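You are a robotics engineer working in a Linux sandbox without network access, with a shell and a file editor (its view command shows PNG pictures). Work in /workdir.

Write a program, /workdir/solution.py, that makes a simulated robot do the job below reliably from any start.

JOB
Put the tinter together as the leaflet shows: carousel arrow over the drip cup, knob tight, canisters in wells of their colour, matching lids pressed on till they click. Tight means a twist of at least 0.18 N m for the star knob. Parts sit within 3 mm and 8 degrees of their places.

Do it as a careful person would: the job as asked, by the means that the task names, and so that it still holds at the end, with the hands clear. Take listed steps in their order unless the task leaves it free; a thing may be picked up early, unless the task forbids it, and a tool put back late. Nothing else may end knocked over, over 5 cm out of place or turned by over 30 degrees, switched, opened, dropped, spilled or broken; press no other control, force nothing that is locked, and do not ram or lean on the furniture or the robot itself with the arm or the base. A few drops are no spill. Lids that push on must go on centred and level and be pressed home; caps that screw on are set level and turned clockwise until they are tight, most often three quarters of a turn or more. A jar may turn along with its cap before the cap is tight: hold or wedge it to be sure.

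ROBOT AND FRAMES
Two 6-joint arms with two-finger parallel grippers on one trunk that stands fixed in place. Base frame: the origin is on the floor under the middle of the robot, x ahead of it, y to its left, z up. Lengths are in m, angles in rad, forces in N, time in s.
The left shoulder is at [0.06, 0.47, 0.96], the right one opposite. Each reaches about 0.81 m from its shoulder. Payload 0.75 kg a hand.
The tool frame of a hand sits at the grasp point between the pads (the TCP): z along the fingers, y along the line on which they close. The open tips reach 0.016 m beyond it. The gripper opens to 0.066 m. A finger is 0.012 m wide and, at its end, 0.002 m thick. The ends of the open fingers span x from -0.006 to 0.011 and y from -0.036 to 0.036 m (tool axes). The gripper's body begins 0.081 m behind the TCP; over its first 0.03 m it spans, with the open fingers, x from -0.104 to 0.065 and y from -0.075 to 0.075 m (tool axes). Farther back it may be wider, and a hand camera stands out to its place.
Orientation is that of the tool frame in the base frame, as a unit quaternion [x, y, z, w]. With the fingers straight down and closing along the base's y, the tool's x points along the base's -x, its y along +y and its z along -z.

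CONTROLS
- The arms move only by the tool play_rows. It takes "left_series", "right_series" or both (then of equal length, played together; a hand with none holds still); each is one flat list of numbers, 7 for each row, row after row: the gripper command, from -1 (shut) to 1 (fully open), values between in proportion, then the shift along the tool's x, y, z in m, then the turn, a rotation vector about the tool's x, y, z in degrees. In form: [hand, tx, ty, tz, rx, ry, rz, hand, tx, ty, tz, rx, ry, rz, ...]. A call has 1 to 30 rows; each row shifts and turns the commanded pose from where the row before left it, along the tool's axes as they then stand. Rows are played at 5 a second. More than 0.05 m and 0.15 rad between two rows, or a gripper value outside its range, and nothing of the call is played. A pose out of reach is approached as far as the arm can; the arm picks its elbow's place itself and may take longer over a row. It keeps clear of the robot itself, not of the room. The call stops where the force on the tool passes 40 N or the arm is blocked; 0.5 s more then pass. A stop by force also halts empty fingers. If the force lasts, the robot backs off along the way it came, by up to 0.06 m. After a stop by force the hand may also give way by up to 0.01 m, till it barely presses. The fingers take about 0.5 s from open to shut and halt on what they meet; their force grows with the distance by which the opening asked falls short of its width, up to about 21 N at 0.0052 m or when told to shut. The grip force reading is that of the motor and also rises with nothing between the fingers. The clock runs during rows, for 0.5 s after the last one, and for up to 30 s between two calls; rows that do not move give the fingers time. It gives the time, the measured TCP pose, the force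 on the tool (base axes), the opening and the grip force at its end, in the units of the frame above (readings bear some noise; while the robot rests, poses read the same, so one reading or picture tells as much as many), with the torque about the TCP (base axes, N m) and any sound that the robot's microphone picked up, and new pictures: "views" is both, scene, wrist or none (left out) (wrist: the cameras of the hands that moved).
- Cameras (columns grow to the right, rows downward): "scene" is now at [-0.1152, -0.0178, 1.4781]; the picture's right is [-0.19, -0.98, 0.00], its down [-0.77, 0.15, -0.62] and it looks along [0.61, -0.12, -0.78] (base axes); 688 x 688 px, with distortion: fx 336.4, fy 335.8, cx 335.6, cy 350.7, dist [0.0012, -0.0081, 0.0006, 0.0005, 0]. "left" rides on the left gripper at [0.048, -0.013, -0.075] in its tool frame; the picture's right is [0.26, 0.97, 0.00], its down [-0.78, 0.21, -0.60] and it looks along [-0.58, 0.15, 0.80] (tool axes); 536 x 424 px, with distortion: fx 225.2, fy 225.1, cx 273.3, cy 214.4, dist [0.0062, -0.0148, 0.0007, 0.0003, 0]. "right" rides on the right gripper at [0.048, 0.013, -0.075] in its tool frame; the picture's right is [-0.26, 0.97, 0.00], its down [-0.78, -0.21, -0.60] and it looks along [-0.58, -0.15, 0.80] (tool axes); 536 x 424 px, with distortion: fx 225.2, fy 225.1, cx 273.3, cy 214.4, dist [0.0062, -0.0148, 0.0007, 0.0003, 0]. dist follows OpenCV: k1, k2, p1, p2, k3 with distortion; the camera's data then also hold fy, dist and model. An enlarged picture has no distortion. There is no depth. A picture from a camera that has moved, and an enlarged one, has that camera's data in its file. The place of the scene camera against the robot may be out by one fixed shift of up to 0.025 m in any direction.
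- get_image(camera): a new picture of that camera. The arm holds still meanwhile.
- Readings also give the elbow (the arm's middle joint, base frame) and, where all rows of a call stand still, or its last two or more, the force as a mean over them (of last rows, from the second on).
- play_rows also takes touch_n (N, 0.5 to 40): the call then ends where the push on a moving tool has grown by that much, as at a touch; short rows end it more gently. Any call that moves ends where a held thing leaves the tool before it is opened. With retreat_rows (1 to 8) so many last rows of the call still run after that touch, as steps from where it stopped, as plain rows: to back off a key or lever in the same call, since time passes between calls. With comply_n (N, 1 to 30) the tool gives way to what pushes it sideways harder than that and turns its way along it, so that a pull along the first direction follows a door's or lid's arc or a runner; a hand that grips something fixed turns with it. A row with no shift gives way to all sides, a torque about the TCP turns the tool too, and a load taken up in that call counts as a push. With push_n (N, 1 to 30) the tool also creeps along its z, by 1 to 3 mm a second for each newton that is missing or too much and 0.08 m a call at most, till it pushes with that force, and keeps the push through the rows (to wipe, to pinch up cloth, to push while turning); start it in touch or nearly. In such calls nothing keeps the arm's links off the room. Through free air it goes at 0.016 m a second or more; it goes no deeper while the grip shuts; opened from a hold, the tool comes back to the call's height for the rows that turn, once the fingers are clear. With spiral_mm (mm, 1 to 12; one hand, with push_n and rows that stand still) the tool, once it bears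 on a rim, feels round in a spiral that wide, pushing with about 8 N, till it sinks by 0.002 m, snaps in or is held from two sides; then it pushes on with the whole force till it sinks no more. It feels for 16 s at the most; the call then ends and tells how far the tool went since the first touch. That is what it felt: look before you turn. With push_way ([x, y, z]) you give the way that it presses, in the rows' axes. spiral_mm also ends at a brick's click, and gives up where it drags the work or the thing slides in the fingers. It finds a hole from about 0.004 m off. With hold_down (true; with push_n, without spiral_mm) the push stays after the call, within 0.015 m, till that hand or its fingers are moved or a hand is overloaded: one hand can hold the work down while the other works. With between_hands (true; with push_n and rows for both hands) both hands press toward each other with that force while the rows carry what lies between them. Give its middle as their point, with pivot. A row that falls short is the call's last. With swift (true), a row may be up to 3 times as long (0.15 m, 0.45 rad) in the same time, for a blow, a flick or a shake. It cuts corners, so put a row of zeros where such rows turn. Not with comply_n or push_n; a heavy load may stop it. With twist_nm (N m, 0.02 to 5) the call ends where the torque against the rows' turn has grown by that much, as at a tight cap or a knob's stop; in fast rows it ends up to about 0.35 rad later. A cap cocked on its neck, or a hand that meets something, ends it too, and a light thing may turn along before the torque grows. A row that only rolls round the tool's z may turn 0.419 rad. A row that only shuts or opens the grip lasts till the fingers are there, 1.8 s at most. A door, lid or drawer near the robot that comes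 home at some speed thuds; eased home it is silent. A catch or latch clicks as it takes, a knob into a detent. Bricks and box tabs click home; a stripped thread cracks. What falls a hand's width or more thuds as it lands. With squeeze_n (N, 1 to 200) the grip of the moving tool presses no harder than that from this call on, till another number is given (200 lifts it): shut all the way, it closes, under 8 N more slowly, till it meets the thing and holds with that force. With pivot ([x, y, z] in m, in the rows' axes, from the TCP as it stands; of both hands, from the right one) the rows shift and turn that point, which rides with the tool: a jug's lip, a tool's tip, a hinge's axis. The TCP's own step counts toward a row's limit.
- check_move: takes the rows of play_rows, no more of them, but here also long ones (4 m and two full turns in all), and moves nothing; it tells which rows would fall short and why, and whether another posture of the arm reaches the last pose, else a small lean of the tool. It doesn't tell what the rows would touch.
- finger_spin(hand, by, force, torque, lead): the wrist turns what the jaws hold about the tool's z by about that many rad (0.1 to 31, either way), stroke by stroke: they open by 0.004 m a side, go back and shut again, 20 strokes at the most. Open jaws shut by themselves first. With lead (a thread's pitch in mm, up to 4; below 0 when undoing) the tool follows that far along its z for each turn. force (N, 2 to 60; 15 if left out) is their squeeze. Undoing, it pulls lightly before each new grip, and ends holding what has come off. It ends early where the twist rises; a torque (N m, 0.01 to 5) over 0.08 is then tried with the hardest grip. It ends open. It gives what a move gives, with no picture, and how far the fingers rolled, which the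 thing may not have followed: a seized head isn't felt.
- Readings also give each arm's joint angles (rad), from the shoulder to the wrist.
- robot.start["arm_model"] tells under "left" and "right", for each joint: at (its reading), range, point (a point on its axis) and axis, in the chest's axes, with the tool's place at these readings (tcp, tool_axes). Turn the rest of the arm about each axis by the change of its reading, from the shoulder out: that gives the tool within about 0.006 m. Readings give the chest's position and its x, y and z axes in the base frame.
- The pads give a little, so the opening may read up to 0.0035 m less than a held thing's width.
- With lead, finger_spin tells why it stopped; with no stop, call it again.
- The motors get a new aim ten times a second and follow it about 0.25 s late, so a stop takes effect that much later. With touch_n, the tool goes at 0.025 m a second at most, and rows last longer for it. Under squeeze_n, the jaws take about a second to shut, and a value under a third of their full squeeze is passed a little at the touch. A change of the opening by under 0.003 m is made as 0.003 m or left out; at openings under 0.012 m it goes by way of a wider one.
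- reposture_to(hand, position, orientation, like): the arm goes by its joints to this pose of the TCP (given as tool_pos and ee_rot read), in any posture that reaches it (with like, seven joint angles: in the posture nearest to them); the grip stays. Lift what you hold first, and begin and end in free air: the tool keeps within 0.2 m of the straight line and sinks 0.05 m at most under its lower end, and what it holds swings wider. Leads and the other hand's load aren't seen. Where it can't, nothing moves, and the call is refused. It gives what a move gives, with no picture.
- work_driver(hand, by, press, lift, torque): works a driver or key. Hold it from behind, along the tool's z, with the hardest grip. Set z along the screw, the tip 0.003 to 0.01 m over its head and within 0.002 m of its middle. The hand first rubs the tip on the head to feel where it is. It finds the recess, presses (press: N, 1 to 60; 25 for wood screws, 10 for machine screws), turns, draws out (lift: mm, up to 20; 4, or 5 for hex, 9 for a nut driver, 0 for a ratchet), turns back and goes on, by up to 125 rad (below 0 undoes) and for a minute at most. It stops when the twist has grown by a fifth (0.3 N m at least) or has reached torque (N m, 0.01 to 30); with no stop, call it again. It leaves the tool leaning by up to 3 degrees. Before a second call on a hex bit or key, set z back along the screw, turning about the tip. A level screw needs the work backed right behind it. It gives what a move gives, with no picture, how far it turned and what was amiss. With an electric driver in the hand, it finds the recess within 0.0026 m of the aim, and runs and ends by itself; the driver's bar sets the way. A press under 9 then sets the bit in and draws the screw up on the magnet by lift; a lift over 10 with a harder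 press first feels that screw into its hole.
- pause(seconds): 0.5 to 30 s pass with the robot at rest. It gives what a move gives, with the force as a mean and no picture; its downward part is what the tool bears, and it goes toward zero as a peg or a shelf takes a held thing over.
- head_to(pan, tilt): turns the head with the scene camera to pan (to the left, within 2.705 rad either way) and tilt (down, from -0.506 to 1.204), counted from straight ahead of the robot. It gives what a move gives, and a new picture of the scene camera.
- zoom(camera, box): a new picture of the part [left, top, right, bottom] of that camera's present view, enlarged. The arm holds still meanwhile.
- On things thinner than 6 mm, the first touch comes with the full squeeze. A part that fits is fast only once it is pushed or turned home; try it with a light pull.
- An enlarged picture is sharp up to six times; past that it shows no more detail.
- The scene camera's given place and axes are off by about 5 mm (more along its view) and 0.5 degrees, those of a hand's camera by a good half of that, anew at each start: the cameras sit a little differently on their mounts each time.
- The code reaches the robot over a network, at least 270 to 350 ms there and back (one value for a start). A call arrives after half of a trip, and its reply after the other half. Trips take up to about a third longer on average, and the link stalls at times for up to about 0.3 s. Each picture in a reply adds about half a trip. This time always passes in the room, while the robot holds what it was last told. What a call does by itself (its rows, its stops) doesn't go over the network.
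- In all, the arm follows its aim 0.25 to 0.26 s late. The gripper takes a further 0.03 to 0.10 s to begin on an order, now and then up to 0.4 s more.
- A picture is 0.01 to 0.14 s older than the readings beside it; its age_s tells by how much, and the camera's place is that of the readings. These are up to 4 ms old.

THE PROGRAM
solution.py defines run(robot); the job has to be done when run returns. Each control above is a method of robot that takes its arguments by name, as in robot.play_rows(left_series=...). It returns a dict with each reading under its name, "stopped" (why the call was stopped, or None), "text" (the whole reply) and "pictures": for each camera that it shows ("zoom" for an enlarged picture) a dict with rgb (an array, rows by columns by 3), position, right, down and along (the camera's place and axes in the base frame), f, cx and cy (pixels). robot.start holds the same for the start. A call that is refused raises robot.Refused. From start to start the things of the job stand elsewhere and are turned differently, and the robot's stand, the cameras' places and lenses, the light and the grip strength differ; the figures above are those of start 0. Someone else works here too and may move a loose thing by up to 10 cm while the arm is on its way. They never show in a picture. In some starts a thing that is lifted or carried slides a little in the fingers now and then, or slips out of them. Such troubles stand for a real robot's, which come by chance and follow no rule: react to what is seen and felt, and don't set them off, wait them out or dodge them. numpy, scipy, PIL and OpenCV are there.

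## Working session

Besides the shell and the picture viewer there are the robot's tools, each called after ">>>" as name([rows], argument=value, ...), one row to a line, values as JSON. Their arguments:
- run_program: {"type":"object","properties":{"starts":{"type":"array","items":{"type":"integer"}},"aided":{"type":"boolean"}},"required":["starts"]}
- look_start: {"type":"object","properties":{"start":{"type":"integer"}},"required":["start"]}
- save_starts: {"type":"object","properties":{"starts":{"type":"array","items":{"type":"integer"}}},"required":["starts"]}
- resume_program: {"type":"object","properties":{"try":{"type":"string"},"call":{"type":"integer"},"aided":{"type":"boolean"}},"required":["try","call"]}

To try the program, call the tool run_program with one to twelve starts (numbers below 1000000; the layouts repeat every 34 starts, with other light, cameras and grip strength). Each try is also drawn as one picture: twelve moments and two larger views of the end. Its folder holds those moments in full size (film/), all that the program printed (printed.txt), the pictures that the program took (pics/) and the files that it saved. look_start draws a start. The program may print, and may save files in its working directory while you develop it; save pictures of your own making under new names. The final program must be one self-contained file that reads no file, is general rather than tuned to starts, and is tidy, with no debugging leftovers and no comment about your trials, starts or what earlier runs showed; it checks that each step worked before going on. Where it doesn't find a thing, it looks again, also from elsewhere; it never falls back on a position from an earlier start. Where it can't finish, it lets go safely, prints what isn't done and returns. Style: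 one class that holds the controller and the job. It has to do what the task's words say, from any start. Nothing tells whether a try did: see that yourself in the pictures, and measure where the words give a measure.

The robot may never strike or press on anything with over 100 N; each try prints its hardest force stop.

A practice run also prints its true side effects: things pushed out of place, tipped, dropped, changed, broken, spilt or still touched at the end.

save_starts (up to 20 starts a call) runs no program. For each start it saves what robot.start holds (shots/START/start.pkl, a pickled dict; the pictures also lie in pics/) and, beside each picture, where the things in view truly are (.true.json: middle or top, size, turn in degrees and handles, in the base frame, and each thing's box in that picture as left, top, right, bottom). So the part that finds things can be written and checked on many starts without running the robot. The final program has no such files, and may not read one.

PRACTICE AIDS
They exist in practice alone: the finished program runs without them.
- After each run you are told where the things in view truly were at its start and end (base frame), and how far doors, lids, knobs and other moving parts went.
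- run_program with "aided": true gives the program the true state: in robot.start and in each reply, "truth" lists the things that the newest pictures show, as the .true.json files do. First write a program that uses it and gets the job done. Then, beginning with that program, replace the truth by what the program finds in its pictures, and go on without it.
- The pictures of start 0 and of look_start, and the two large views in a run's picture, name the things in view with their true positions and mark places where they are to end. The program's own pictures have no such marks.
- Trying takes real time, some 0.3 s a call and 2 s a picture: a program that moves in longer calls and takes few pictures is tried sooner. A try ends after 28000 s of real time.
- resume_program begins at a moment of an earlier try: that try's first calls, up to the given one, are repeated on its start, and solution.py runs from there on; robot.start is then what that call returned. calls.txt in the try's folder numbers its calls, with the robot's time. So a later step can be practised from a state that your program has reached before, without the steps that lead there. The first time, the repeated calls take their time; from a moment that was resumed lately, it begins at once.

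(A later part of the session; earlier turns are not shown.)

```bash
cd /workdir && cat src/h_job.py | head -420
```

```text
    # ---- planning

    def grasps(self, *setting):
        """As grasps_at; postures like those that have just led to a mishap cost more."""
        ways = grasps_at(*setting)
        for q in self.shunned:
            ways[:, 0] += 1.5 * np.exp(-np.sum((ways[:, 3:] - q) ** 2, 1) / 0.3)
        return ways

    def places_for(self, part, seat, leans=None):
        """For each arm, the ways to hold the part at the seat."""
        frame = pose_of(seat)
        obstacles = [thing for thing in self.things if thing is not part] + [body(part.name, frame)]
        if leans is None:
            leans = LEANS if stands(part.pose) else ANY_LEAN if lies(frame) else EITHER_LEAN
        return {arm.name: self.grasps(arm, part, frame, seat.depth + HOVER, obstacles, leans) for arm in self.arms}

    def takes(self, parts):
        """For each arm and part, the ways to take it."""
        def ways(arm, part):
            leans = LEANS if stands(part.pose) else ANY_LEAN
            return self.grasps(arm, part, part.pose, lift_for(part), self.things, leans)

        return [(arm, part, ways(arm, part)) for arm in self.arms for part in parts]

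    def free_spots(self, part, radius, near=WAYSIDE):
        """Yields places on the table with this much room for the part, the nearest first."""
        base = self.named('base')[0]
        spots = table_spots(0.02, (0.3, 0.7), base.pose[1, 3] + np.array([-0.52, 0.53]))
        others, chosen = [thing for thing in self.things if thing is not part], []
        if part.kind != 'carousel':
            others += finished_top(base)[:1]
        for spot in spots[np.argsort(np.linalg.norm(spots[:, :2] - near, axis=1))]:
            if all(np.linalg.norm(spot - other) > 0.05 for other in chosen):
                if gaps_to(others, np.array([[*spot + z * UP, radius] for z in (0.005, 0.07)]))[:-1].min() >= 0:
                    chosen.append(spot)
                    yield spot

    def waysides(self, part):
        """Seats where the part can stand for a while; a plunger stands only in a barrel."""
        if part.kind == 'plunger':
            taken = [other.seat.host for other in self.named('plunger') if other.seat]
            hosts = [host for host in self.things if host.kind == 'canister' and host not in taken]
            return [perch(seat_on(host, 'plunger')) for host in hosts]
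        return [seat_at(upright(spot)) for spot in islice(self.free_spots(part, footprint(part) + 0.02), 5)]

    @staticmethod
    def moves(takes, puts, seat, extra=0.0):
        """The best move to the seat for each of the takes that has one."""
        pairs = [best_pair(ways, puts[arm.name], part.handling.period) for arm, part, ways in takes]
        return [Record(cost=cost + extra, take=take, put=put, arm=arm, part=part, seat=seat)
                for (cost, take, put), (arm, part, _) in zip(pairs, takes) if cost + extra < np.inf]

    def plan(self, parts, seat):
        """Moves toward the seat for one of these like parts; by way of a wayside if no one grasp serves well."""
        takes = self.takes(parts)
        if not any(len(ways) for _, _, ways in takes):
            return []
        part, period = parts[0], parts[0].handling.period
        puts = self.places_for(part, seat)
        ends = {name: ways[ways[:, 1] >= 0] for name, ways in puts.items()}
        moves = self.moves(takes, ends, seat)
        if cheapest(moves).cost > 9:
            for wayside in self.waysides(part):
                stops = self.places_for(part, wayside)
                ends = {name: np.vstack([ways, stops[name]]) for name, ways in ends.items()}
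                for turn in HEADINGS if period else [0]:
                    turned = {name: ways - turn * np.eye(9)[2] for name, ways in stops.items()}
                    onward = min(best_pair(turned[name], puts[name], period)[0] for name in puts)
                    stop = Record(**{**vars(wayside), 'local': spun(wayside.local, turn)})
                    moves += self.moves(takes, turned, stop, 3 + (onward if stands(part.pose) else min(onward, 8)))
        if cheapest(moves).cost > 25 and not stands(part.pose):
            moves += self.plan_laying(part, takes, ends)
        return moves

    def plan_laying(self, part, takes, ends):
        """Moves that lay a fallen part down elsewhere, turned so that it can then be stood up in one of these ways."""
        moves, rest = [], FALLEN[part.kind][0]
        rest = spun(rest, roll_of(part.pose) - roll_of(rest))
        for spot, yaw in product(islice(self.free_spots(part, part.shape.reach + 0.03, (0.4, 0)), 2), HEADINGS[::3]):
            stop = seat_at(upright(spot, yaw) @ rest)
            retakes = self.places_for(part, stop, STEEP_LEANS)
            onward = min(best_pair(ways, ends[name], None)[0] for name, ways in retakes.items())
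            if onward < 14:
                moves += self.moves(takes, self.places_for(part, stop), stop, 20 + 2 * onward)
        return moves

    def plan_aside(self, part, near=WAYSIDE):
        """Moves that stand a part out of the way, as near to this place as there is room."""
        takes = self.takes([part])
        stops = (seat_at(upright(spot)) for room in (0.045, 0.025)
                 for spot in self.free_spots(part, footprint(part) + room, near))
        moves = (move for stop in stops for move in self.moves(takes, self.places_for(part, stop), stop))
        return list(islice(moves, 5))

    def plan_room(self, hemmed):
        """Moves that take away the nearest loose neighbour of a part that no hand can get at."""
        def gap(part):
            return np.linalg.norm(part.pose[:2, 3] - carry(hemmed.pose, hemmed.shape.middle)[:2])

        neighbours = [part for part in self.things if is_loose(part) and stands(part.pose) and gap(part) < 0.15
                      and part.kind != 'plunger' and part is not hemmed]
        return next(filter(None, map(self.plan_aside, sorted(neighbours, key=gap))), [])

    def plan_shove(self, part):
        """The arm, its posture and the ends of a stroke that pushes the part toward open table within easy reach."""
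        others, middle = [thing for thing in self.things if thing is not part], self.named('base')[0].pose[1, 3]

        def inland(points):
            return min(TABLE_HALF_WIDTH - np.abs(points[:, 1] - middle).max(), 0.12)

        def remoteness(frame):
            places = carry(frame, [part.shape.middle, HANDLING[part.kind].height * UP])
            reach = np.min([np.linalg.norm((places - arm.link.shoulder)[:, :2], axis=1) for arm in self.arms], 0)
            crowding = [np.maximum(0.05 - gaps_to(others, np.array([[*place, 0.05]]))[:-1], 0) for place in places]
            hemming = np.sum(np.square(crowding)) + (0.12 - inland(places)) ** 2
            return np.sum(np.maximum(reach - 0.48, 0) ** 3) / 0.04 + hemming / 0.1

        def room(frame):
            points = rim_points(part, frame)
            return np.r_[np.minimum(gaps_to(others, points), 8 * MM), inland(points)]

        options, now = [], remoteness(part.pose)
        for start, end, frame in sorted(shoves(part), key=lambda stroke: remoteness(stroke[2])):
            if len(options) > 3 or remoteness(frame) > now - 0.01:
                break
            swept = np.c_[np.linspace(start, end, 8), np.full(8, 8 * MM)]
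            if np.all(room(frame) > room(part.pose) - MM) and gaps_to(others, swept)[:-1].min() > 0:
                for arm in self.arms:
                    ways = self.grasps(arm, EMPTY_HAND, pose(start), LIFT, self.things, SHOVING_LEANS)
                    if len(ways):
                        ends = grasps_at(arm, EMPTY_HAND, pose(end), LIFT, others, SHOVING_LEANS)
                        cost, way, _ = best_pair(ways, ends, 2 * np.pi)
                        if cost < np.inf:
                            options.append((cost + 100 * remoteness(frame), arm, way, start, end))
        return min(options, key=lambda option: option[0])[1:] if options else None

    def plan_strokes(self, knob):
        """The arm, the first grasp and the angle of the best stroke for turning the knob."""
        options = []
        for arm in self.arms:
            ways = self.grasps(arm, knob, knob.pose, LIFT, self.things, np.r_[-LEANS[2:], LEANS[2:]])
            for way in ways:
                last, cost = way, way[0]
                for angle in HEADINGS[1:13]:
                    onward = ways[(ways[:, 1] == way[1]) & (np.abs(wrapped(ways[:, 2] - way[2] + angle)) < DEG)
                                  & (np.abs(ways[:, 3:] - last[3:]).max(1) < 0.45)]
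                    if not len(onward):
                        break
                    last, cost = onward[0], max(cost, onward[0, 0])
                    options.append((cost + 8 / angle, arm, way, angle))
        if not options:
            raise RuntimeError('no hand can turn the knob')
        return min(options, key=lambda option: option[0])[1:]

    def in_the_way(self):
        """A loose part that the finished carousel would hit or leave out of reach, if there is one."""
        top = finished_top(self.named('base')[0])
        for part in self.things:
            gap = np.linalg.norm(part.pose[:2, 3] - top[0].pose[:2, 3]) - footprint(top[0]) - footprint(part)
            if is_loose(part) and part.kind not in ('carousel', 'plunger') and gap < 0.06:
                ways = np.vstack([grasps_at(arm, part, part.pose, LIFT, self.things + top) for arm in self.arms])
                if gap < 0.012 or np.all(ways[:, 0] > 3):
                    return part
        return None

    # ---- taking and putting

    def expect_order(self):
        for thing in self.things:
            if thing.missed:
                raise RuntimeError(f'the {thing.name} seems to have been moved')

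    def confirm(self, part, view, camera):
        """Makes sure that a loose part is as the map has it, seeking it close by if it fits the view badly."""
        others, before = [thing for thing in self.things if thing is not part], part.pose
        if part.kind == 'lid' and not lies(part.pose) and other_side_shows(view, camera, part) > 0.5:
            settle(part, turned_over(part))
            raise RuntimeError(f'the {part.name} lies the other way up')
        if part.seen > 8 and part.support < 0.6 and stands(part.pose):
            trial = refitted(view, camera, others, part)
            self.say('  refit', part.name, part.support, trial.support, step_between(part.pose, trial.pose) * 1e3)  # dev
            if trial.support > max(part.support + 0.1, 0.45):
                part.pose, part.support = trial.pose, trial.support
        if part.seen > 8 and part.support < 0.25:
            self.doubt(part)
            raise RuntimeError(f'the {part.name} is not where it was')
        if part.kind == 'canister':
            part.pose = spun(part.pose, best_turn(view, camera, others, part, trust=10))
            self.say('  barrel', step_between(before, part.pose)[3:] / DEG)  # dev
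        if np.linalg.norm(step_between(before, part.pose)[3:]) > 25 * DEG:
            raise RuntimeError(f'the {part.name} is turned another way')

    def approach(self, arm, part, tool, like, opening):
        """Brings the open hand down to the part, to the pose that tool() gives, looking on the way."""
        self.postures.append(like)
        self.park(self.other(arm))
        self.set_jaws(arm, opening)
        self.travel(arm, nearest(readings_for(arm, shifted(tool(), LIFT * UP)), like))
        for heights in ([0.022], [0.008, 0]):
            view, camera = self.look(arm)
            if is_loose(part) and shows(part):
                self.confirm(part, view, camera)
            self.expect_order()
            self.glide(arm, *(shifted(tool(), height * UP) for height in heights), pace=0.012)

    def way_out(self, part):
        """The shift that draws a part on the table out from under the rim of the fitted carousel."""
        disc = self.fitted('carousel', 'base')
        if disc is None or part.seat:
            return np.zeros(3)
        inmost = min((rim_points(part, part.pose) - disc.pose[:, 3])[:, :2], key=np.linalg.norm)
        return np.r_[inmost, 0] * max((footprint(disc) + 0.012) / np.linalg.norm(inmost) - 1, 0)

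    def take(self, arm, part, way):
        """Grips the part and lifts it."""
        data = part.handling

        def grasp():
            tool = part.pose @ grasp_on(part, *way[1:3])
            tips = carry(tool, [FINGER[k] * MM + [0, side * data.opening / 2, 0] for k in (0, 1) for side in (1, -1)])
            floor = part.pose[2, 3] + 2.5 * MM if part.seat else TABLE_Z
            return shifted(tool, max(floor - tips[:, 2].min(), 0) * UP)

        self.approach(arm, part, grasp, way[3:], data.opening)
        self.set_jaws(arm, 0, squeeze_n=200)
        self.say('  width %.1f' % (arm.width * 1e3), 'miss', step_between(grasp(), arm.tool) * 1e3, int(part.seen), part.support)  # dev
        if arm.width < data.width - 5 * MM:
            self.forget(part)
        if abs(arm.width - data.width) > 5 * MM:
            raise RuntimeError(f'the fingers missed the {part.name}')
        grip = inverse(arm.tool) @ part.pose
        arm.held, arm.grip = part, shifted(grip, [0, -carry(grip, data.height * UP)[1], 0])
        home, lifts = home_of(part), np.outer([0.01, lift_for(part)], UP) + self.way_out(part)
        arm.home, arm.seat, part.seat, self.sounds = (home, 0, way[3:]), home, None, ''
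        self.look(arm)
        self.glide(arm, *(shifted(arm.tool, lift) for lift in lifts), pace=0.012)
        self.look(arm)

    def put(self, arm, seat, turn, like):
        """Brings the held part to the seat, lowers it in stage by stage and lets go."""
        part, arm.seat = arm.held, seat

        def frame():
            return spun(pose_of(seat), turn)

        def over(height, aside=0.0):
            return shifted(frame(), height * UP + aside) @ inverse(arm.grip)

        def offset():
            return part.pose[:3, 3] - frame()[:3, 3]

        self.postures.append(like)
        self.travel(arm, nearest(readings_for(arm, over(seat.depth + HOVER)), like))
        self.look(arm)
        if seat is not arm.home[0]:
            self.expect_order()
        self.glide(arm, over(seat.depth + 8 * MM), pace=8 * MM)
        self.look(arm)
        entered = all(self.enter(arm, mouth, over, offset) for mouth in seat.mouths)
        for push in (3, 6) if entered else ():
            self.glide(arm, over(min(offset()[2], 8 * MM)), over(0), pace=6 * MM, free=False, push=push)
            self.look(arm)
            self.say('  seen', step_between(frame(), part.pose) * 1e3)  # dev
            if offset()[2] < 2.5 * MM:
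                break
        if not entered or offset()[2] > 12 * MM:
            self.glide(arm, over(seat.depth + HOVER), pace=0.012, free=False)
            raise RuntimeError(f'the {part.name} does not go into its place')
        self.let_go(arm, seat, frame())

    def enter(self, arm, mouth, over, offset):
        """Lowers the held part through a mouth; tells if it went in.

        Where it catches, it is lifted and aimed at the likeliest place that is left, allowing for how far off the
        arm tends to land and for the way a rim has tipped it."""
        spots = np.mgrid[-14:15, -14:15, 0:1].reshape(3, -1).T * 0.25 * MM
        belief, aside, misses = np.exp(-np.linalg.norm(spots, axis=1) / (0.6 * MM)), np.zeros(3), []
        for attempt in range(16):
            if attempt or offset()[2] > mouth + 12 * MM:
                self.glide(arm, over(mouth + 6 * MM, aside), pace=8 * MM, free=False)
                self.look(arm)
            self.say('  above', mouth * 1e3, offset() * 1e3, aside * 1e3)  # dev
            grip, goals = arm.grip, [over(mouth + height * MM, aside) for height in (2, -6)]
            if self.glide(arm, *goals, pace=3 * MM, free=False)['stopped']:
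                break
            self.look(arm)
            self.say('  PECK', arm.held.name, mouth * 1e3, attempt, offset() * 1e3)  # dev
            if offset()[2] < max(mouth - 3 * MM, mouth / 2) + min(0.3 * attempt, 1.2) * MM:
                return True
            landed, tipped = offset() * [1, 1, 0], arm.tool[:3, :3] @ (arm.grip - grip)[:3, 3]
            misses.append(landed - aside)
            belief *= 1 - 0.85 * np.exp(-np.sum((spots - landed) ** 2, 1) / (0.7 * MM) ** 2)
            belief *= 1 + 0.7 * np.tanh((spots - landed) @ tipped / (0.7 * MM) ** 2)
            aside = spots[belief.argmax()] - np.sum(misses, 0) / (len(misses) + 0.5)
        return False

    def let_go(self, arm, seat, frame):
        """Opens the hand, lifts it clear and checks that the part has stayed."""
        part = arm.held
        self.glide(arm, arm.tool, free=False)
        arm.held, part.seat = None, seat.host and perch(seat)
        settle(part, frame)
        self.set_jaws(arm, part.handling.opening)
        self.rise(arm)
        self.look(arm, part)
        miss = step_between(frame, part.pose)
        self.say('  left', miss * 1e3, int(part.seen), part.support)  # dev
        if seat.host and shows(part):
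            if part.seen > 8 and (part.support < 0.25 or miss[2] > 3.5 * MM or np.hypot(*miss[3:5]) > 2 * DEG):
                raise RuntimeError(f'the {part.name} does not sit in its place')
            frame = nudged(frame, miss * [1, 1, 0, 0, 0, 1])
        part.pose, part.seat = frame, seat.host and seat

    def shove(self, part, arm, way, start, end):
        """Pushes the part along the table with the shut fingertips and maps the table anew."""
        lay = part.pose

        def tool(place):
            slip = (carry(part.pose @ inverse(lay), start) - start) * [1, 1, 0]
            return pose(place + slip) @ grasp_on(EMPTY_HAND, *way[1:3])

        self.say('shove', part.name, arm.name, way[:3] / [1, DEG, DEG], start * 1e3, end * 1e3)  # dev
        self.approach(arm, part, lambda: tool(start), way[3:], 0)
        self.glide(arm, tool(end), pace=8 * MM, free=False)
        self.forget(part)
        self.glide(arm, tool(0.8 * end + 0.2 * start), pace=0.012)
        self.rise(arm)
        self.survey()

    def rehearse(self, move):
        """Looks at the seat with the empty hand, from where it will later hold a part that hides the seat."""
        arm, seat = move.arm, move.seat

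        def over(height):
            return shifted(pose_of(seat) @ grasp_on(move.part, *move.put[1:3]), height * UP)

        self.postures.append(move.put[3:])
        self.park(self.other(arm))
        self.set_jaws(arm, 66 * MM)
        self.travel(arm, nearest(readings_for(arm, over(seat.depth + HOVER)), move.put[3:]))
        for height in (seat.depth, seat.mouths[1]):
            self.look(arm)
            self.glide(arm, over(height))
        self.look(arm)

    def make(self, move):
        self.say(move.part.name, move.arm.name, 'lean/heading', move.take[1:3] / DEG, move.put[2] / DEG, 'cost', move.take[0], move.put[0], move.seat.local[:3, 2:].T * [[1], [1e3]] if move.seat.wayside else 'final')  # dev
        if move.part.handling.blinding and move.seat.host:
            self.rehearse(move)
            sighting = move.arm.error, move.seat.host.pose
            self.take(move.arm, move.part, move.take)
            move.arm.error, move.seat.host.pose = sighting
            self.follow(move.arm)
        else:
            self.take(move.arm, move.part, move.take)
        self.put(move.arm, move.seat, move.put[2] - move.take[2], move.put[3:])

    # ---- fastening

    def tighten(self, knob):
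        """Turns the knob clockwise, stroke by stroke, till the pads slip on it at well over the twist that is asked."""
        arm, way, angle = self.plan_strokes(knob)
        self.say('strokes', arm.name, way[1:3] / DEG, angle / DEG, way[0], way[3:])  # dev
        axes, spacer, twists = knob.pose[:3, :3], self.named('spacer')[0], self.twists

        def grasp(turn=0.0):
            return pose(knob.pose[:3, 3], axes) @ grasp_on(knob, way[1], way[2] - turn)

        def gap():
            return knob.pose[2, 3] - spacer.pose[2, 3] - 2 * spacer.shape.half[2]

        self.approach(arm, knob, grasp, way[3:], knob.handling.opening)
        turns = np.linspace(0, angle, int(angle / 0.12) + 2)
        for _ in range(int(20 * np.pi / angle)):
            self.set_jaws(arm, 0, squeeze_n=25)
            if abs(arm.width - knob.handling.width) > 5 * MM:
                raise RuntimeError('the fingers missed the knob')
            reply = self.glide(arm, *map(grasp, turns[1:]), free=False, push=1)
            twists.append(reply[arm.name + '_wrist_torque'][2])
            self.say('stroke', len(twists), arm.width * 1e3, reply[arm.name + '_grasp_force'], step_between(grasp(angle), arm.tool) * 1e3, 'T', np.array(reply[arm.name + '_wrist_torque']) * 100, self.heard(reply))  # dev
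            knob.pose = shifted(knob.pose, -min(angle / (2 * np.pi) * KNOB_PITCH, gap()) * UP)
            self.set_jaws(arm, 40 * MM)
            self.glide(arm, *map(grasp, turns[-2::-1]))
            if len(twists) > 4 and min(twists[-2:]) > np.median(twists) + 0.2:
                break
        else:
            raise RuntimeError('the knob does not get tight')
        self.rise(arm)
        self.say('  gap', gap() * 1e3)  # dev
        knob.pose, knob.fast = shifted(knob.pose, -gap() * UP), True

    def press_home(self, lid):
        """Presses the lid with a fingertip on each side of the stirrer, harder each time, till it is heard to snap."""
        ways = [(way[0] + np.abs(way[3:] - arm.joints).sum(), arm, way)
                for arm, _, ways in self.takes([lid]) for way in ways]
        if not ways:
            raise RuntimeError(f'no hand can press the {lid.name}')
        _, arm, way = min(ways, key=lambda option: option[0])
        axes = lid.pose[:3, :3] @ leaning(way[2], way[1])

        def tips(height):
            return pose(lid.pose[:3, 3] + (2 * lid.shape.half[2] + height) * UP - axes @ FINGERTIP, axes)

        self.approach(arm, lid, lambda: tips(5 * MM), way[3:], 20 * MM)
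        for force in (25, 34, 44, 56, 70, 85):
            self.press(arm, tips(0), force)
            lid.fast = 'snap' in self.sounds or 'click' in self.sounds
            if lid.fast:
                break
        self.glide(arm, tips(10 * MM), tips(LIFT), pace=0.012)
        if not lid.fast:
            lid.seat = perch(lid.seat)
            raise RuntimeError(f'the {lid.name} does not click')
        lid.pose = shifted(lid.pose, -LID_SNAP * UP)

    # ---- the job

    def fitted(self, name, host):
```

```bash
cd /workdir && cat src/h_job.py | tail -n +421; cat src/g_robot.py
```

```text
        """The part of this name that sits on the host, if there is one."""
        return next((part for part in self.named(name) if not is_loose(part) and part.seat.host.name == host), None)

    def done(self, name, host):
        part = self.fitted(name, host)
        if name == 'knob' and part and self.cfg.get('loose'):  # dev
            return True  # dev
        return part is not None and (part.fast or part.kind not in ('knob', 'lid'))

    def advance(self, name, host):
        """Makes one move toward having a part of this name fitted to the host."""
        if part := self.fitted(name, host):
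            return (self.tighten if name == 'knob' else self.press_home)(part)
        parts = [part for part in self.named(name) if is_loose(part)]
        if not parts or not self.named(host):
            raise RuntimeError(f'the {host if parts else name} is not to be seen')
        seat = seat_on(self.named(host)[0], name)
        parts = [part for part in parts if part.seat and part.seat.host is seat.host] or parts
        moves = self.plan([part for part in parts if stands(part.pose)], seat)
        usual = HANDLING[parts[0].kind]
        for part, height in product(parts, [usual.height, *SPARE_GRIPS.get(parts[0].kind, [])]):
            if not moves and not stands(part.pose):
                part.handling = Record(**{**vars(usual), 'height': height})
                moves = self.plan([part], seat)
        if name == 'carousel' and moves and not cheapest(moves).seat.wayside and (part := self.in_the_way()):
            moves = self.plan_aside(part, part.pose[:2, 3]) or moves
        for part in parts if not moves else ():
            if stands(part.pose) and (moves := self.plan_room(part)):
                break
            if stroke := self.plan_shove(part):
                return self.shove(part, *stroke)
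        moves = moves or self.plan_room(parts[0])
        if not moves:
            if name in self.last_seen:
                self.doubt(min(parts, key=lambda part: part.score))
            raise RuntimeError(f'no hand can bring the {name} to its place')
        return self.make(cheapest(moves))

    def withdraw(self, arm):
        """After a mishap: puts back what the hand holds, or else sets it down where it is, and lifts the hand clear."""
        if arm.held:
            try:
                self.put(arm, *arm.home)
            except self.troubles as mishap:
                print(f'While putting it back: {mishap}.')
                self.say('MISHAP', 'in withdrawing', mishap)  # dev
        if arm.held:
            with suppress(*self.troubles):
                for _ in range(8):
                    self.glide(arm, shifted(arm.tool, -max(self.room_at(arm, arm.joints), 0) * UP), free=False)
        if arm.held:
            self.lose(arm)
        if not arm.parked:
            self.set_jaws(arm, arm.width + 16 * MM)
            self.swing(arm, self.raised(arm, arm.joints, LIFT))

    def work_through(self, step):
        """Fits the parts of one step of the leaflet; after a mishap it maps the table anew and takes the next part."""
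        self.doubted, self.shunned, trouble, mishaps, searches = [], [], False, 0, 0
        for _ in range(14 + 6 * len(step)):
            if mishaps > 8 + 2 * len(step):
                break
            try:
                if trouble:
                    for arm in self.arms:
                        self.withdraw(arm)
                    self.survey()
                trouble, left = False, self.undone([step])
                self.checkpoint(0)  # dev
                if not left:
                    return
                name, host = left[mishaps % len(left)]
                for needed in (host, name):
                    if len(self.named(needed)) < STOCK[needed] and searches < 3:
                        self.scout(needed)
                        searches += len(self.named(needed)) < STOCK[needed]
                self.advance(name, host)
            except self.troubles as mishap:
                print(f'Trouble: {mishap}.')
                self.say('MISHAP', mishap if type(mishap) is RuntimeError else __import__('traceback').format_exc())  # dev
                self.shunned += self.postures[-1:]
                trouble, mishaps = True, mishaps + 1
        raise RuntimeError(f'the {step[0][0].split()[-1]} step could not be finished')

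    def prepare(self):
        """Maps the table and finds how the cameras and the arms truly stand."""
        self.survey()
        self.find_trunk()
        for arm in self.arms:
            self.find_camera(arm)

    def undone(self, steps=STEPS):
        return [(name, host) for step in steps for name, host in step if not self.done(name, host)]

    def assemble(self):
        """Works through the leaflet, checks the result with the hands clear and makes good what has come undone."""
        try:
            self.prepare()
            for _ in range(3):
                for step in STEPS:
                    self.work_through(step)
                self.survey()
                if not self.undone():
                    print('The tinter is assembled.')
                    return
        except Exception as trouble:
            print(f'Giving up: {trouble}.')
            self.say('MISHAP', __import__('traceback').format_exc())  # dev
        for arm in self.arms:
            with suppress(*self.troubles):
                self.withdraw(arm)
                self.park(arm)
        print('Not done:', ', '.join(f'{name} on the {host}' for name, host in self.undone()))


def run(robot):
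    Assembler(robot).assemble()


# ---------------------------------------------------------------- the robot and its job

class Assembler:
    """Drives both arms, keeps the map of the table and works through the leaflet."""

    def __init__(self, robot):
        self.robot, self.things, self.arms = robot, [], []
        self.scene_error, self.last_seen, self.doubted = np.eye(4), {}, []
        self.sounds, self.twists, self.postures, self.shunned = '', [], [], []
        self.troubles = (RuntimeError, ValueError, robot.Refused)
        start = robot.start
        for name, side in (('left', 1), ('right', -1)):
            mount = inverse(self.read_tool(start, name)) @ view_of(start['pictures'][name]).given
            self.arms.append(Record(
                name=name, link=linkage(start['arm_model'][name], np.array(start['chest position'])),
                rest=pose([0.34, 0.48 * side, 1.08], leaning(-50 * DEG * side, 45 * DEG)), parked=False,
                given_mount=mount, mount=mount,
                error=np.zeros(18), doubt=FIRST_DOUBT, bias=np.zeros(6), aim=None, jaws=1.0, held=None, grip=None))
        self.note(start)
        for arm in self.arms:
            self.reset_aim(arm)

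    # ---- moving

    @staticmethod
    def read_tool(reply, name):
        return pose(reply[name + '_tool_pos'], Rotation.from_quat(reply[name + '_ee_rot']).as_matrix())

    def note(self, reply):
        """Takes the readings of a reply."""
        for arm in self.arms:
            rough = np.delete(reply[arm.name + '_joint angles'], 2)
            arm.joints = nearest(joints_for(arm.link, self.read_tool(reply, arm.name)) or [rough], rough)
            arm.width = reply[arm.name + '_gripper_width']
            self.follow(arm)
        return reply

    @staticmethod
    def follow(arm):
        arm.tool = true_tool(arm, arm.joints)
        if arm.held:
            arm.held.pose = arm.tool @ arm.grip

    @staticmethod
    def aim_for(arm, q, way, push=0.0):
        """The joints to command so that the arm, moving this way and pushing down so hard, comes to rest at q."""
        give, friction = give_and_friction(arm.link, q, (arm.held.handling.weight if arm.held else 0) - push)
        return q - give + friction * np.clip(way / 2e-3, -1, 1) + arm.bias

    def reset_aim(self, arm):
        """Takes the commanded pose to be the one that holds the arm where it is."""
        arm.aim = forward(arm.link, self.aim_for(arm, arm.joints, np.zeros(6)))[0]

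    @staticmethod
    def rows_to(arm, joints):
        """Rows that take the commanded pose to that of these joints."""
        start, goal, rows = arm.aim, forward(arm.link, joints)[0], []
        step = step_between(start, goal)
        count = int(max(np.linalg.norm(step[:3]) / 0.045, np.linalg.norm(step[3:]) / 0.145)) + 1
        for share in np.arange(1, count + 1) / count:
            change = inverse(arm.aim) @ nudged(start, step * share)
            rows.append([arm.jaws, *change[:3, 3], *rotation_vector(change) / DEG])
            arm.aim = nudged(start, step * share)
        return rows

    def moved(self, arm, reply):
        """Takes the reply to a move, and notices if the part has left the fingers."""
        self.note(reply)
        arm.parked = False
        self.sounds += reply.get('heard') or ''
        if reply['stopped']:
            self.say('STOP', reply['stopped'])  # dev
            self.reset_aim(arm)
        if arm.held and ('left the tool' in (reply['stopped'] or '') or arm.width < arm.held.handling.width - 6 * MM):
            raise RuntimeError(f'the {self.lose(arm).name} slipped out of the fingers')
        return reply

    def lose(self, arm):
        """The hand's part has fallen: from right over a seat most likely onto that, otherwise anywhere. Returns it."""
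        part, seat, arm.held = arm.held, arm.seat, None
        if seat.host and np.linalg.norm((part.pose - pose_of(seat))[:2, 3]) < 0.01:
            part.seat = perch(seat)
            settle(part, pose_of(seat))
        else:
            self.forget(part)
        return part

    def play(self, arm, rows, **options):
        for first in range(0, len(rows), 30):
            series = [float(value) for row in rows[first:first + 30] for value in row]
            reply = self.moved(arm, self.robot.play_rows(**{arm.name + '_series': series}, **options))
            if reply['stopped']:
                break
        return reply

    def glide(self, arm, *goals, pace=0.02, push=0.0, free=True, **options):
        """Moves the tool straight through the goals, by pace for each row. In free air it learns from the miss."""
        tool, q, rows = arm.tool, arm.joints, []
        for goal in goals:
            step = step_between(tool, goal)
            count = int(max(np.linalg.norm(step[:3]) / pace, np.linalg.norm(step[3:]) / 0.125)) + 1
            for share in np.arange(1, count + 1) / count:
                before, q = q, nearest(readings_for(arm, nudged(tool, step * share)), q)
                rows += self.rows_to(arm, self.aim_for(arm, q, (q - before) * count, push))
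            tool = goal
        reply = self.play(arm, rows + [[arm.jaws, 0, 0, 0, 0, 0, 0]], **options)
        self.trace('glide', arm, q, (q - before) * count, free, goal)  # dev
        if free:
            if reply['stopped']:
                raise RuntimeError(f'the {arm.name} arm was stopped: {reply["stopped"]}')
            arm.bias = arm.bias + 0.3 * np.clip(q - arm.joints, -0.01, 0.01)
        return reply

    def press(self, arm, tool, force):
        """Bears down with this force at the tool pose and lets up again, all in one call so that no sound is missed."""
        q = nearest(readings_for(arm, tool), arm.joints)
        pushes = force * np.array([0.2, 0.4, 0.55, 0.7, 0.8, 0.9, 1, 1, 1, 1, 0.6, 0.3, 0])
        self.play(arm, [row for push in pushes for row in self.rows_to(arm, self.aim_for(arm, q, np.zeros(6), push))])
        self.say('  pressed', force, self.sounds, step_between(tool, arm.tool) * 1e3)  # dev

    def set_jaws(self, arm, width, **options):
        arm.jaws = float(np.clip((width + 0.3 * MM) / (33 * MM) - 1, -1, 1)) if width else -1.0
        return self.play(arm, [[arm.jaws, 0, 0, 0, 0, 0, 0]], **options)

    def swing(self, arm, q):
        """Goes to q on a straight line of the joints; by rows where the robot finds no way by itself."""
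        def lag():
            return np.linalg.norm(true_tool(arm, q)[:3, 3] - arm.tool[:3, 3])

        aim = self.aim_for(arm, q, q - arm.joints)
        tool = forward(arm.link, aim)[0]
        try:
            reply = self.robot.reposture_to(hand=arm.name, position=tool[:3, 3].tolist(),
                                            orientation=Rotation.from_matrix(tool[:3, :3]).as_quat().tolist(),
                                            like=np.insert(aim, 2, 0).tolist())
            arm.aim = tool
            self.moved(arm, reply)
        except self.robot.Refused:
            self.say('refused', arm.joints * 10, q * 10)  # dev
            aims = [self.aim_for(arm, stop, q - arm.joints) for stop in divided([arm.joints, q], 0.1)]
            reply = self.play(arm, [row for stop in aims for row in self.rows_to(arm, stop)])
        if not reply['stopped'] and lag() > 0.03:
            reply = self.moved(arm, self.robot.pause(seconds=2))
        if reply['stopped'] or lag() > 0.03:
            raise RuntimeError(f'the {arm.name} arm was held up: {reply["stopped"]}')

    def room_at(self, arm, q):
        """The least gap between the arm, with what it holds, and anything else."""
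        points = hand_points(arm, q, arm.width)
        if arm.held:
            points = np.vstack([points, rim_points(arm.held, true_tool(arm, q) @ arm.grip)])
        return gaps_to([thing for thing in self.things if thing is not arm.held], points).min()

    @staticmethod
    def raised(arm, q, height):
        """Joints with the tool this much higher: straight up where the arm reaches, else by lifting its shoulder."""
        for lift in np.linspace(0, height / 0.6, 5):
            tool = true_tool(arm, q - lift * np.eye(6)[1])
            postures = readings_for(arm, pose(true_tool(arm, q)[:3, 3] + height * UP, tool[:3, :3]))
            if postures:
                high = nearest(postures, q)
                if awkwardness(arm.link, high) < np.inf and np.abs(high - q).max() < 1:
                    return high
        return q - height / 0.6 * np.eye(6)[1]

    def rise(self, arm):
        """Lifts the empty hand clear of what it has worked on."""
        self.glide(arm, shifted(arm.tool, 0.01 * UP), true_tool(arm, self.raised(arm, arm.joints, LIFT)), pace=0.012)

    def travel(self, arm, goal):
        """Goes to the goal's joints in short swings, by way of raised places where needed to keep well clear."""
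        start = arm.joints
        ends = [(arm.tool, self.room_at(arm, start)), (true_tool(arm, goal), max(self.room_at(arm, goal), 0))]

        def clear(q, margin):
            steps = [(step_between(end, true_tool(arm, q)), room) for end, room in ends]
            ways = [(np.linalg.norm(step[:2]) + 0.1 * np.linalg.norm(step[3:]), room) for step, room in steps]
            wanted = min(0.75 * room - MM + 0.25 * max(way - 0.025, 0) for way, room in ways)
            return self.room_at(arm, q) > min(wanted, margin)

        heights = sorted(product((0, 0.04, 0.08, 0.13, 0.2, 0.3), repeat=2), key=lambda pair: sum(pair) + max(pair))
        for (margin, shares), (first, last) in product(((0.048, [1]), (0.025, [0.3, 0.6, 1])), heights):
            up, down = ([self.raised(arm, q, height * share) for share in shares if height]
                        for q, height in ((start, first), (goal, last)))
            stops = [start, *up, *down[::-1], goal]
            if all(clear(q, margin) for q in divided(stops, 0.03)):
                self.say('  travel', margin, first, last)  # dev
                for q in divided(stops, 1.4):
                    self.swing(arm, q)
                return
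        raise RuntimeError(f'the {arm.name} arm has no free way')

    def other(self, arm):
        return self.arms[arm is self.arms[0]]

    def park(self, arm):
        if not arm.parked:
            self.travel(arm, min(readings_for(arm, arm.rest), key=lambda q: abs(q[3])))
            arm.parked = True

    # ---- seeing

    def picture(self, camera, box=None):
        if box is None:
            return view_of(self.robot.get_image(camera=camera)['pictures'][camera])
        return view_of(self.robot.zoom(camera=camera, box=[float(edge) for edge in box])['pictures']['zoom'])

    def table_view(self):
        """The table as the scene camera shows it, in three enlargements."""
        wide = view_of(self.robot.start['pictures']['scene'])
        half, size = 0.36 * wide.focal[0], np.array(wide.blind.shape[::-1])
        middles = np.clip(project(wide, wide.given, [(0.5, y, 0.78) for y in (-0.05, 0.3, -0.4)]), half, size - half)
        return panorama([self.picture('scene', [*middle - half, *middle + half]) for middle in middles])

    def named(self, name):
        return [thing for thing in self.things if thing.name == name]

    def borne_by(self, host):
        return [thing for thing in self.things if thing.seat and thing.seat.host is host]

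    def forget(self, thing):
        """Takes a thing off the map, together with what sat on it."""
        for other in self.borne_by(thing):
            self.forget(other)
        self.things = [other for other in self.things if other is not thing]
        self.last_seen[thing.name] = thing.pose[:3, 3]

    def doubt(self, thing):
        """Takes a sighting off the map; only a hand's camera can bring it back."""
        self.doubted.append(thing)
        self.forget(thing)

    def seek(self, view, camera, names, doubted=()):
        """Adds the missing things of these names that the view shows, standing or fallen, but no doubted sighting."""
        for name in names:
            missing = STOCK[name] - len(self.named(name))
            found = search(view, camera, self.things, name, missing) if missing else []
            likely = [thing for thing in found if thing.score > 0.4 or name not in self.last_seen]
            sure = best_apart(likely, self.things, missing)
            if len(sure) < missing:
                found += search_fallen(view, camera, self.things + sure, name, missing - len(sure))
            if name in self.last_seen and missing:  # dev
                self.say('  seek', name, *[(round(t.score, 2), np.round(t.pose[:3, 3], 3).tolist(), round(t.pose[2, 2], 1)) for t in sorted(found, key=lambda t: -t.score)[:4]])  # dev
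            for thing in best_apart(found, self.things, missing):
                if not any(np.allclose(thing.pose[:3, 2:], other.pose[:3, 2:], atol=[0.2, 0.004]) for other in doubted):
                    self.things.append(thing)

    def map_afresh(self, view, camera):
        """Finds everything, and from that the camera's true pose."""
        for names in (('carousel', 'base'), STOCK):
            self.seek(view, camera, names)
            spreads = dict.fromkeys(range(len(self.things)), spread(20, 20, 0, 0, 0, 5))
            camera, _ = fit([view], camera, spread(0, 0, 15, .5, .5, 0), self.things, spreads, (5, 4, 3, 2))
        return camera

    def check_map(self, view, camera):
        """Forgets what is no longer in its place and notes what sits badly; returns the camera's true pose."""
        spreads = {index: play_of(thing) for index, thing in enumerate(self.things)}
        camera, _ = fit([view], camera, spread(1, 1, 1, .1, .1, .1), self.things, spreads, (3, 2))
        matches = [(thing, thing.support * colour_support(view, camera, self.things, index))
                   for index, thing in enumerate(self.things)]
        for thing, match in matches:
            self.say('  survey', thing.name, int(thing.seen), thing.support, match, bool(thing.seat))  # dev
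            thing.excused, thing.missed = thing.excused or thing.missed, False
            if is_watched(thing) and thing.seen > 12 and match < 0.12:
                if match < 0.02 or not thing.seat:
                    self.forget(thing)
                elif not thing.fast and not self.borne_by(thing):
                    thing.seat = perch(thing.seat)
        return camera

    def survey(self):
        """Maps the table with both arms out of the way: keeps what is still in its place and seeks the rest."""
        for arm in self.arms:
            self.park(arm)
        view = self.table_view()
        camera = self.scene_error @ view.given
        balance(view, camera)
        camera = self.check_map(view, camera) if self.things else self.map_afresh(view, camera)
        self.scene_error = camera @ inverse(view.given)
        self.seek(view, camera, STOCK, self.doubted)
        places = [plunger.pose[:2, 3] for plunger in self.named('plunger') if stands(plunger.pose)]
        if len(places) > 1 and not self.named('rack'):
            along = np.linalg.svd(places - np.mean(places, 0))[2][0]
            yaw = np.arctan2(along[1], along[0]) + np.pi / 2
            self.things.append(body('rack', upright([*np.mean(places, 0), TABLE_Z], yaw)))
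        self.shown('survey', view, camera)  # dev

    def scout(self, name):
        """Looks for a missing thing with the hands' cameras: over its last place first, then all over the table."""
        last = self.last_seen.get(name, np.array([0.5, 0, TABLE_Z]))
        spots = table_spots(0.22, (0.3, 0.8), (-0.55, 0.5))
        for spot in [last, *sorted(spots, key=lambda other: np.linalg.norm(other - last))]:
            aloft = body('cup', pose([*spot[:2], TABLE_Z + 0.2]))
            ways = [(way, arm) for arm in self.arms
                    for way in grasps_at(arm, aloft, aloft.pose, 0, self.things, LEANS[3:])]
            if ways:
                way, arm = min(ways, key=lambda option: option[0][0])
                self.park(self.other(arm))
                self.set_jaws(arm, 66 * MM)
                self.travel(arm, way[3:])
                view, camera = self.look(arm)
                balance(view, camera)
                self.seek(view, camera, [name])
                self.shown('scout', view, camera)  # dev
                if len(self.named(name)) == STOCK[name]:
                    return

    def find_trunk(self):
        """Puts the robot's own trunk on the map, which is shifted against the base frame as the scene camera is."""
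        view, trunk = view_of(self.robot.start['pictures']['scene']), body('trunk', np.eye(4))
        camera = self.scene_error @ view.given
        edges = visible_edges(view, camera, [trunk], [0])
        trunk.pose = nudged(trunk.pose, rough_step(view, camera, edges, np.zeros(3), spread(15, 0, 0, 0, 0, 0)))
        self.say('trunk', trunk.pose[:3, 3] * 1e3)  # dev
        self.things.append(trunk)

    def find_camera(self, arm):
        """Finds how the hand's camera sits, and then where the arm truly is."""
        views = [view_of(self.robot.start['pictures'][arm.name]), self.picture(arm.name)]
        arm.mount = find_mount(views, arm.mount, arm.width)
        self.say('mount', arm.name, step_between(arm.given_mount, arm.mount) * 1e3)  # dev
        self.look(arm)

    def look(self, arm, unsure=None):
        """Corrects the arm, the things in view and the held part's place in the fingers from the hand's camera.

        The height and tilt of the unsure part are measured too. Returns the view and the camera's pose."""
        view = self.picture(arm.name)
        mask_fingers(view, arm.mount, arm.width)
        arm.joints = nearest(joints_for(arm.link, view.given @ inverse(arm.given_mount)) or [arm.joints], arm.joints)
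        self.follow(arm)
        before = arm.tool @ arm.mount  # dev
        if not (arm.held and arm.held.handling.blinding):
            self.find_arm(arm, view, unsure)
        camera = arm.tool @ arm.mount
        old = arm.held and arm.held.pose  # dev
        if arm.held:
            self.find_held(arm, view, camera)
        self.looked(arm, [view], before, camera, step_between(old, arm.held.pose) if arm.held else 0)  # dev
        return view, camera

    def find_arm(self, arm, view, unsure):
        """Fits the map to the view, learns the arm's errors from that and marks the parts that fail to show."""
        camera = arm.tool @ arm.mount
        arm.doubt = arm.doubt + DRIFT
        slopes = np.transpose([step_between(camera, true_tool(arm, arm.joints, arm.error + change) @ arm.mount)
                               for change in 1e-5 * np.eye(18)]) / 1e-5
        doubt = np.linalg.cholesky(slopes @ arm.doubt @ slopes.T)
        spreads = {index: UNSURE if thing is unsure else play_of(thing) for index, thing in enumerate(self.things)
                   if thing is not arm.held and thing.kind not in ('leaflet', 'trunk')}
        if np.linalg.norm(doubt[:3]) > 2 * MM:
            edges = visible_edges(view, camera, self.things, spreads)
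            camera = nudged(camera, -rough_step(view, camera, edges, camera[:3, 3], doubt))
            if arm.held:
                arm.held.pose = camera @ inverse(arm.mount) @ arm.grip
        camera, covariance = fit([view], camera, doubt, self.things, spreads, (7, 4, 2, 2))
        calibrate(arm, slopes, camera, covariance)
        self.follow(arm)
        for thing in self.things:
            if is_watched(thing) and thing is not arm.held and not thing.excused:
                thing.missed |= thing.seen > 30 and thing.support < 0.05

    def find_held(self, arm, view, camera):
        """Measures how the part sits in the fingers; if it isn't seen where it was, it is sought farther down."""
        part, start, trials = arm.held, arm.held.pose, []
        axes = np.column_stack([np.cross(arm.tool[:3, 1], start[:3, 2]), arm.tool[:3, 1], start[:3, 2]])
        slide = spread(1.5, .4, 1, .3, 1, 2, axes, -part.handling.height * start[:3, 2])
        for drop in np.array([0, 3, 6, 9, 13, 18]) * MM:
            part.pose = shifted(start, -drop * UP)
            fit([view], camera, FIXED, self.things, {self.things.index(part): slide}, (7, 4, 2, 2))
            trials.append((part.support - 0.2 * (drop > 0), part.pose))
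            if trials[0][0] > 0.5 or part.seen < 9:
                break
        part.pose = max(trials, key=lambda trial: trial[0])[1]
        arm.grip = inverse(arm.tool) @ part.pose
```

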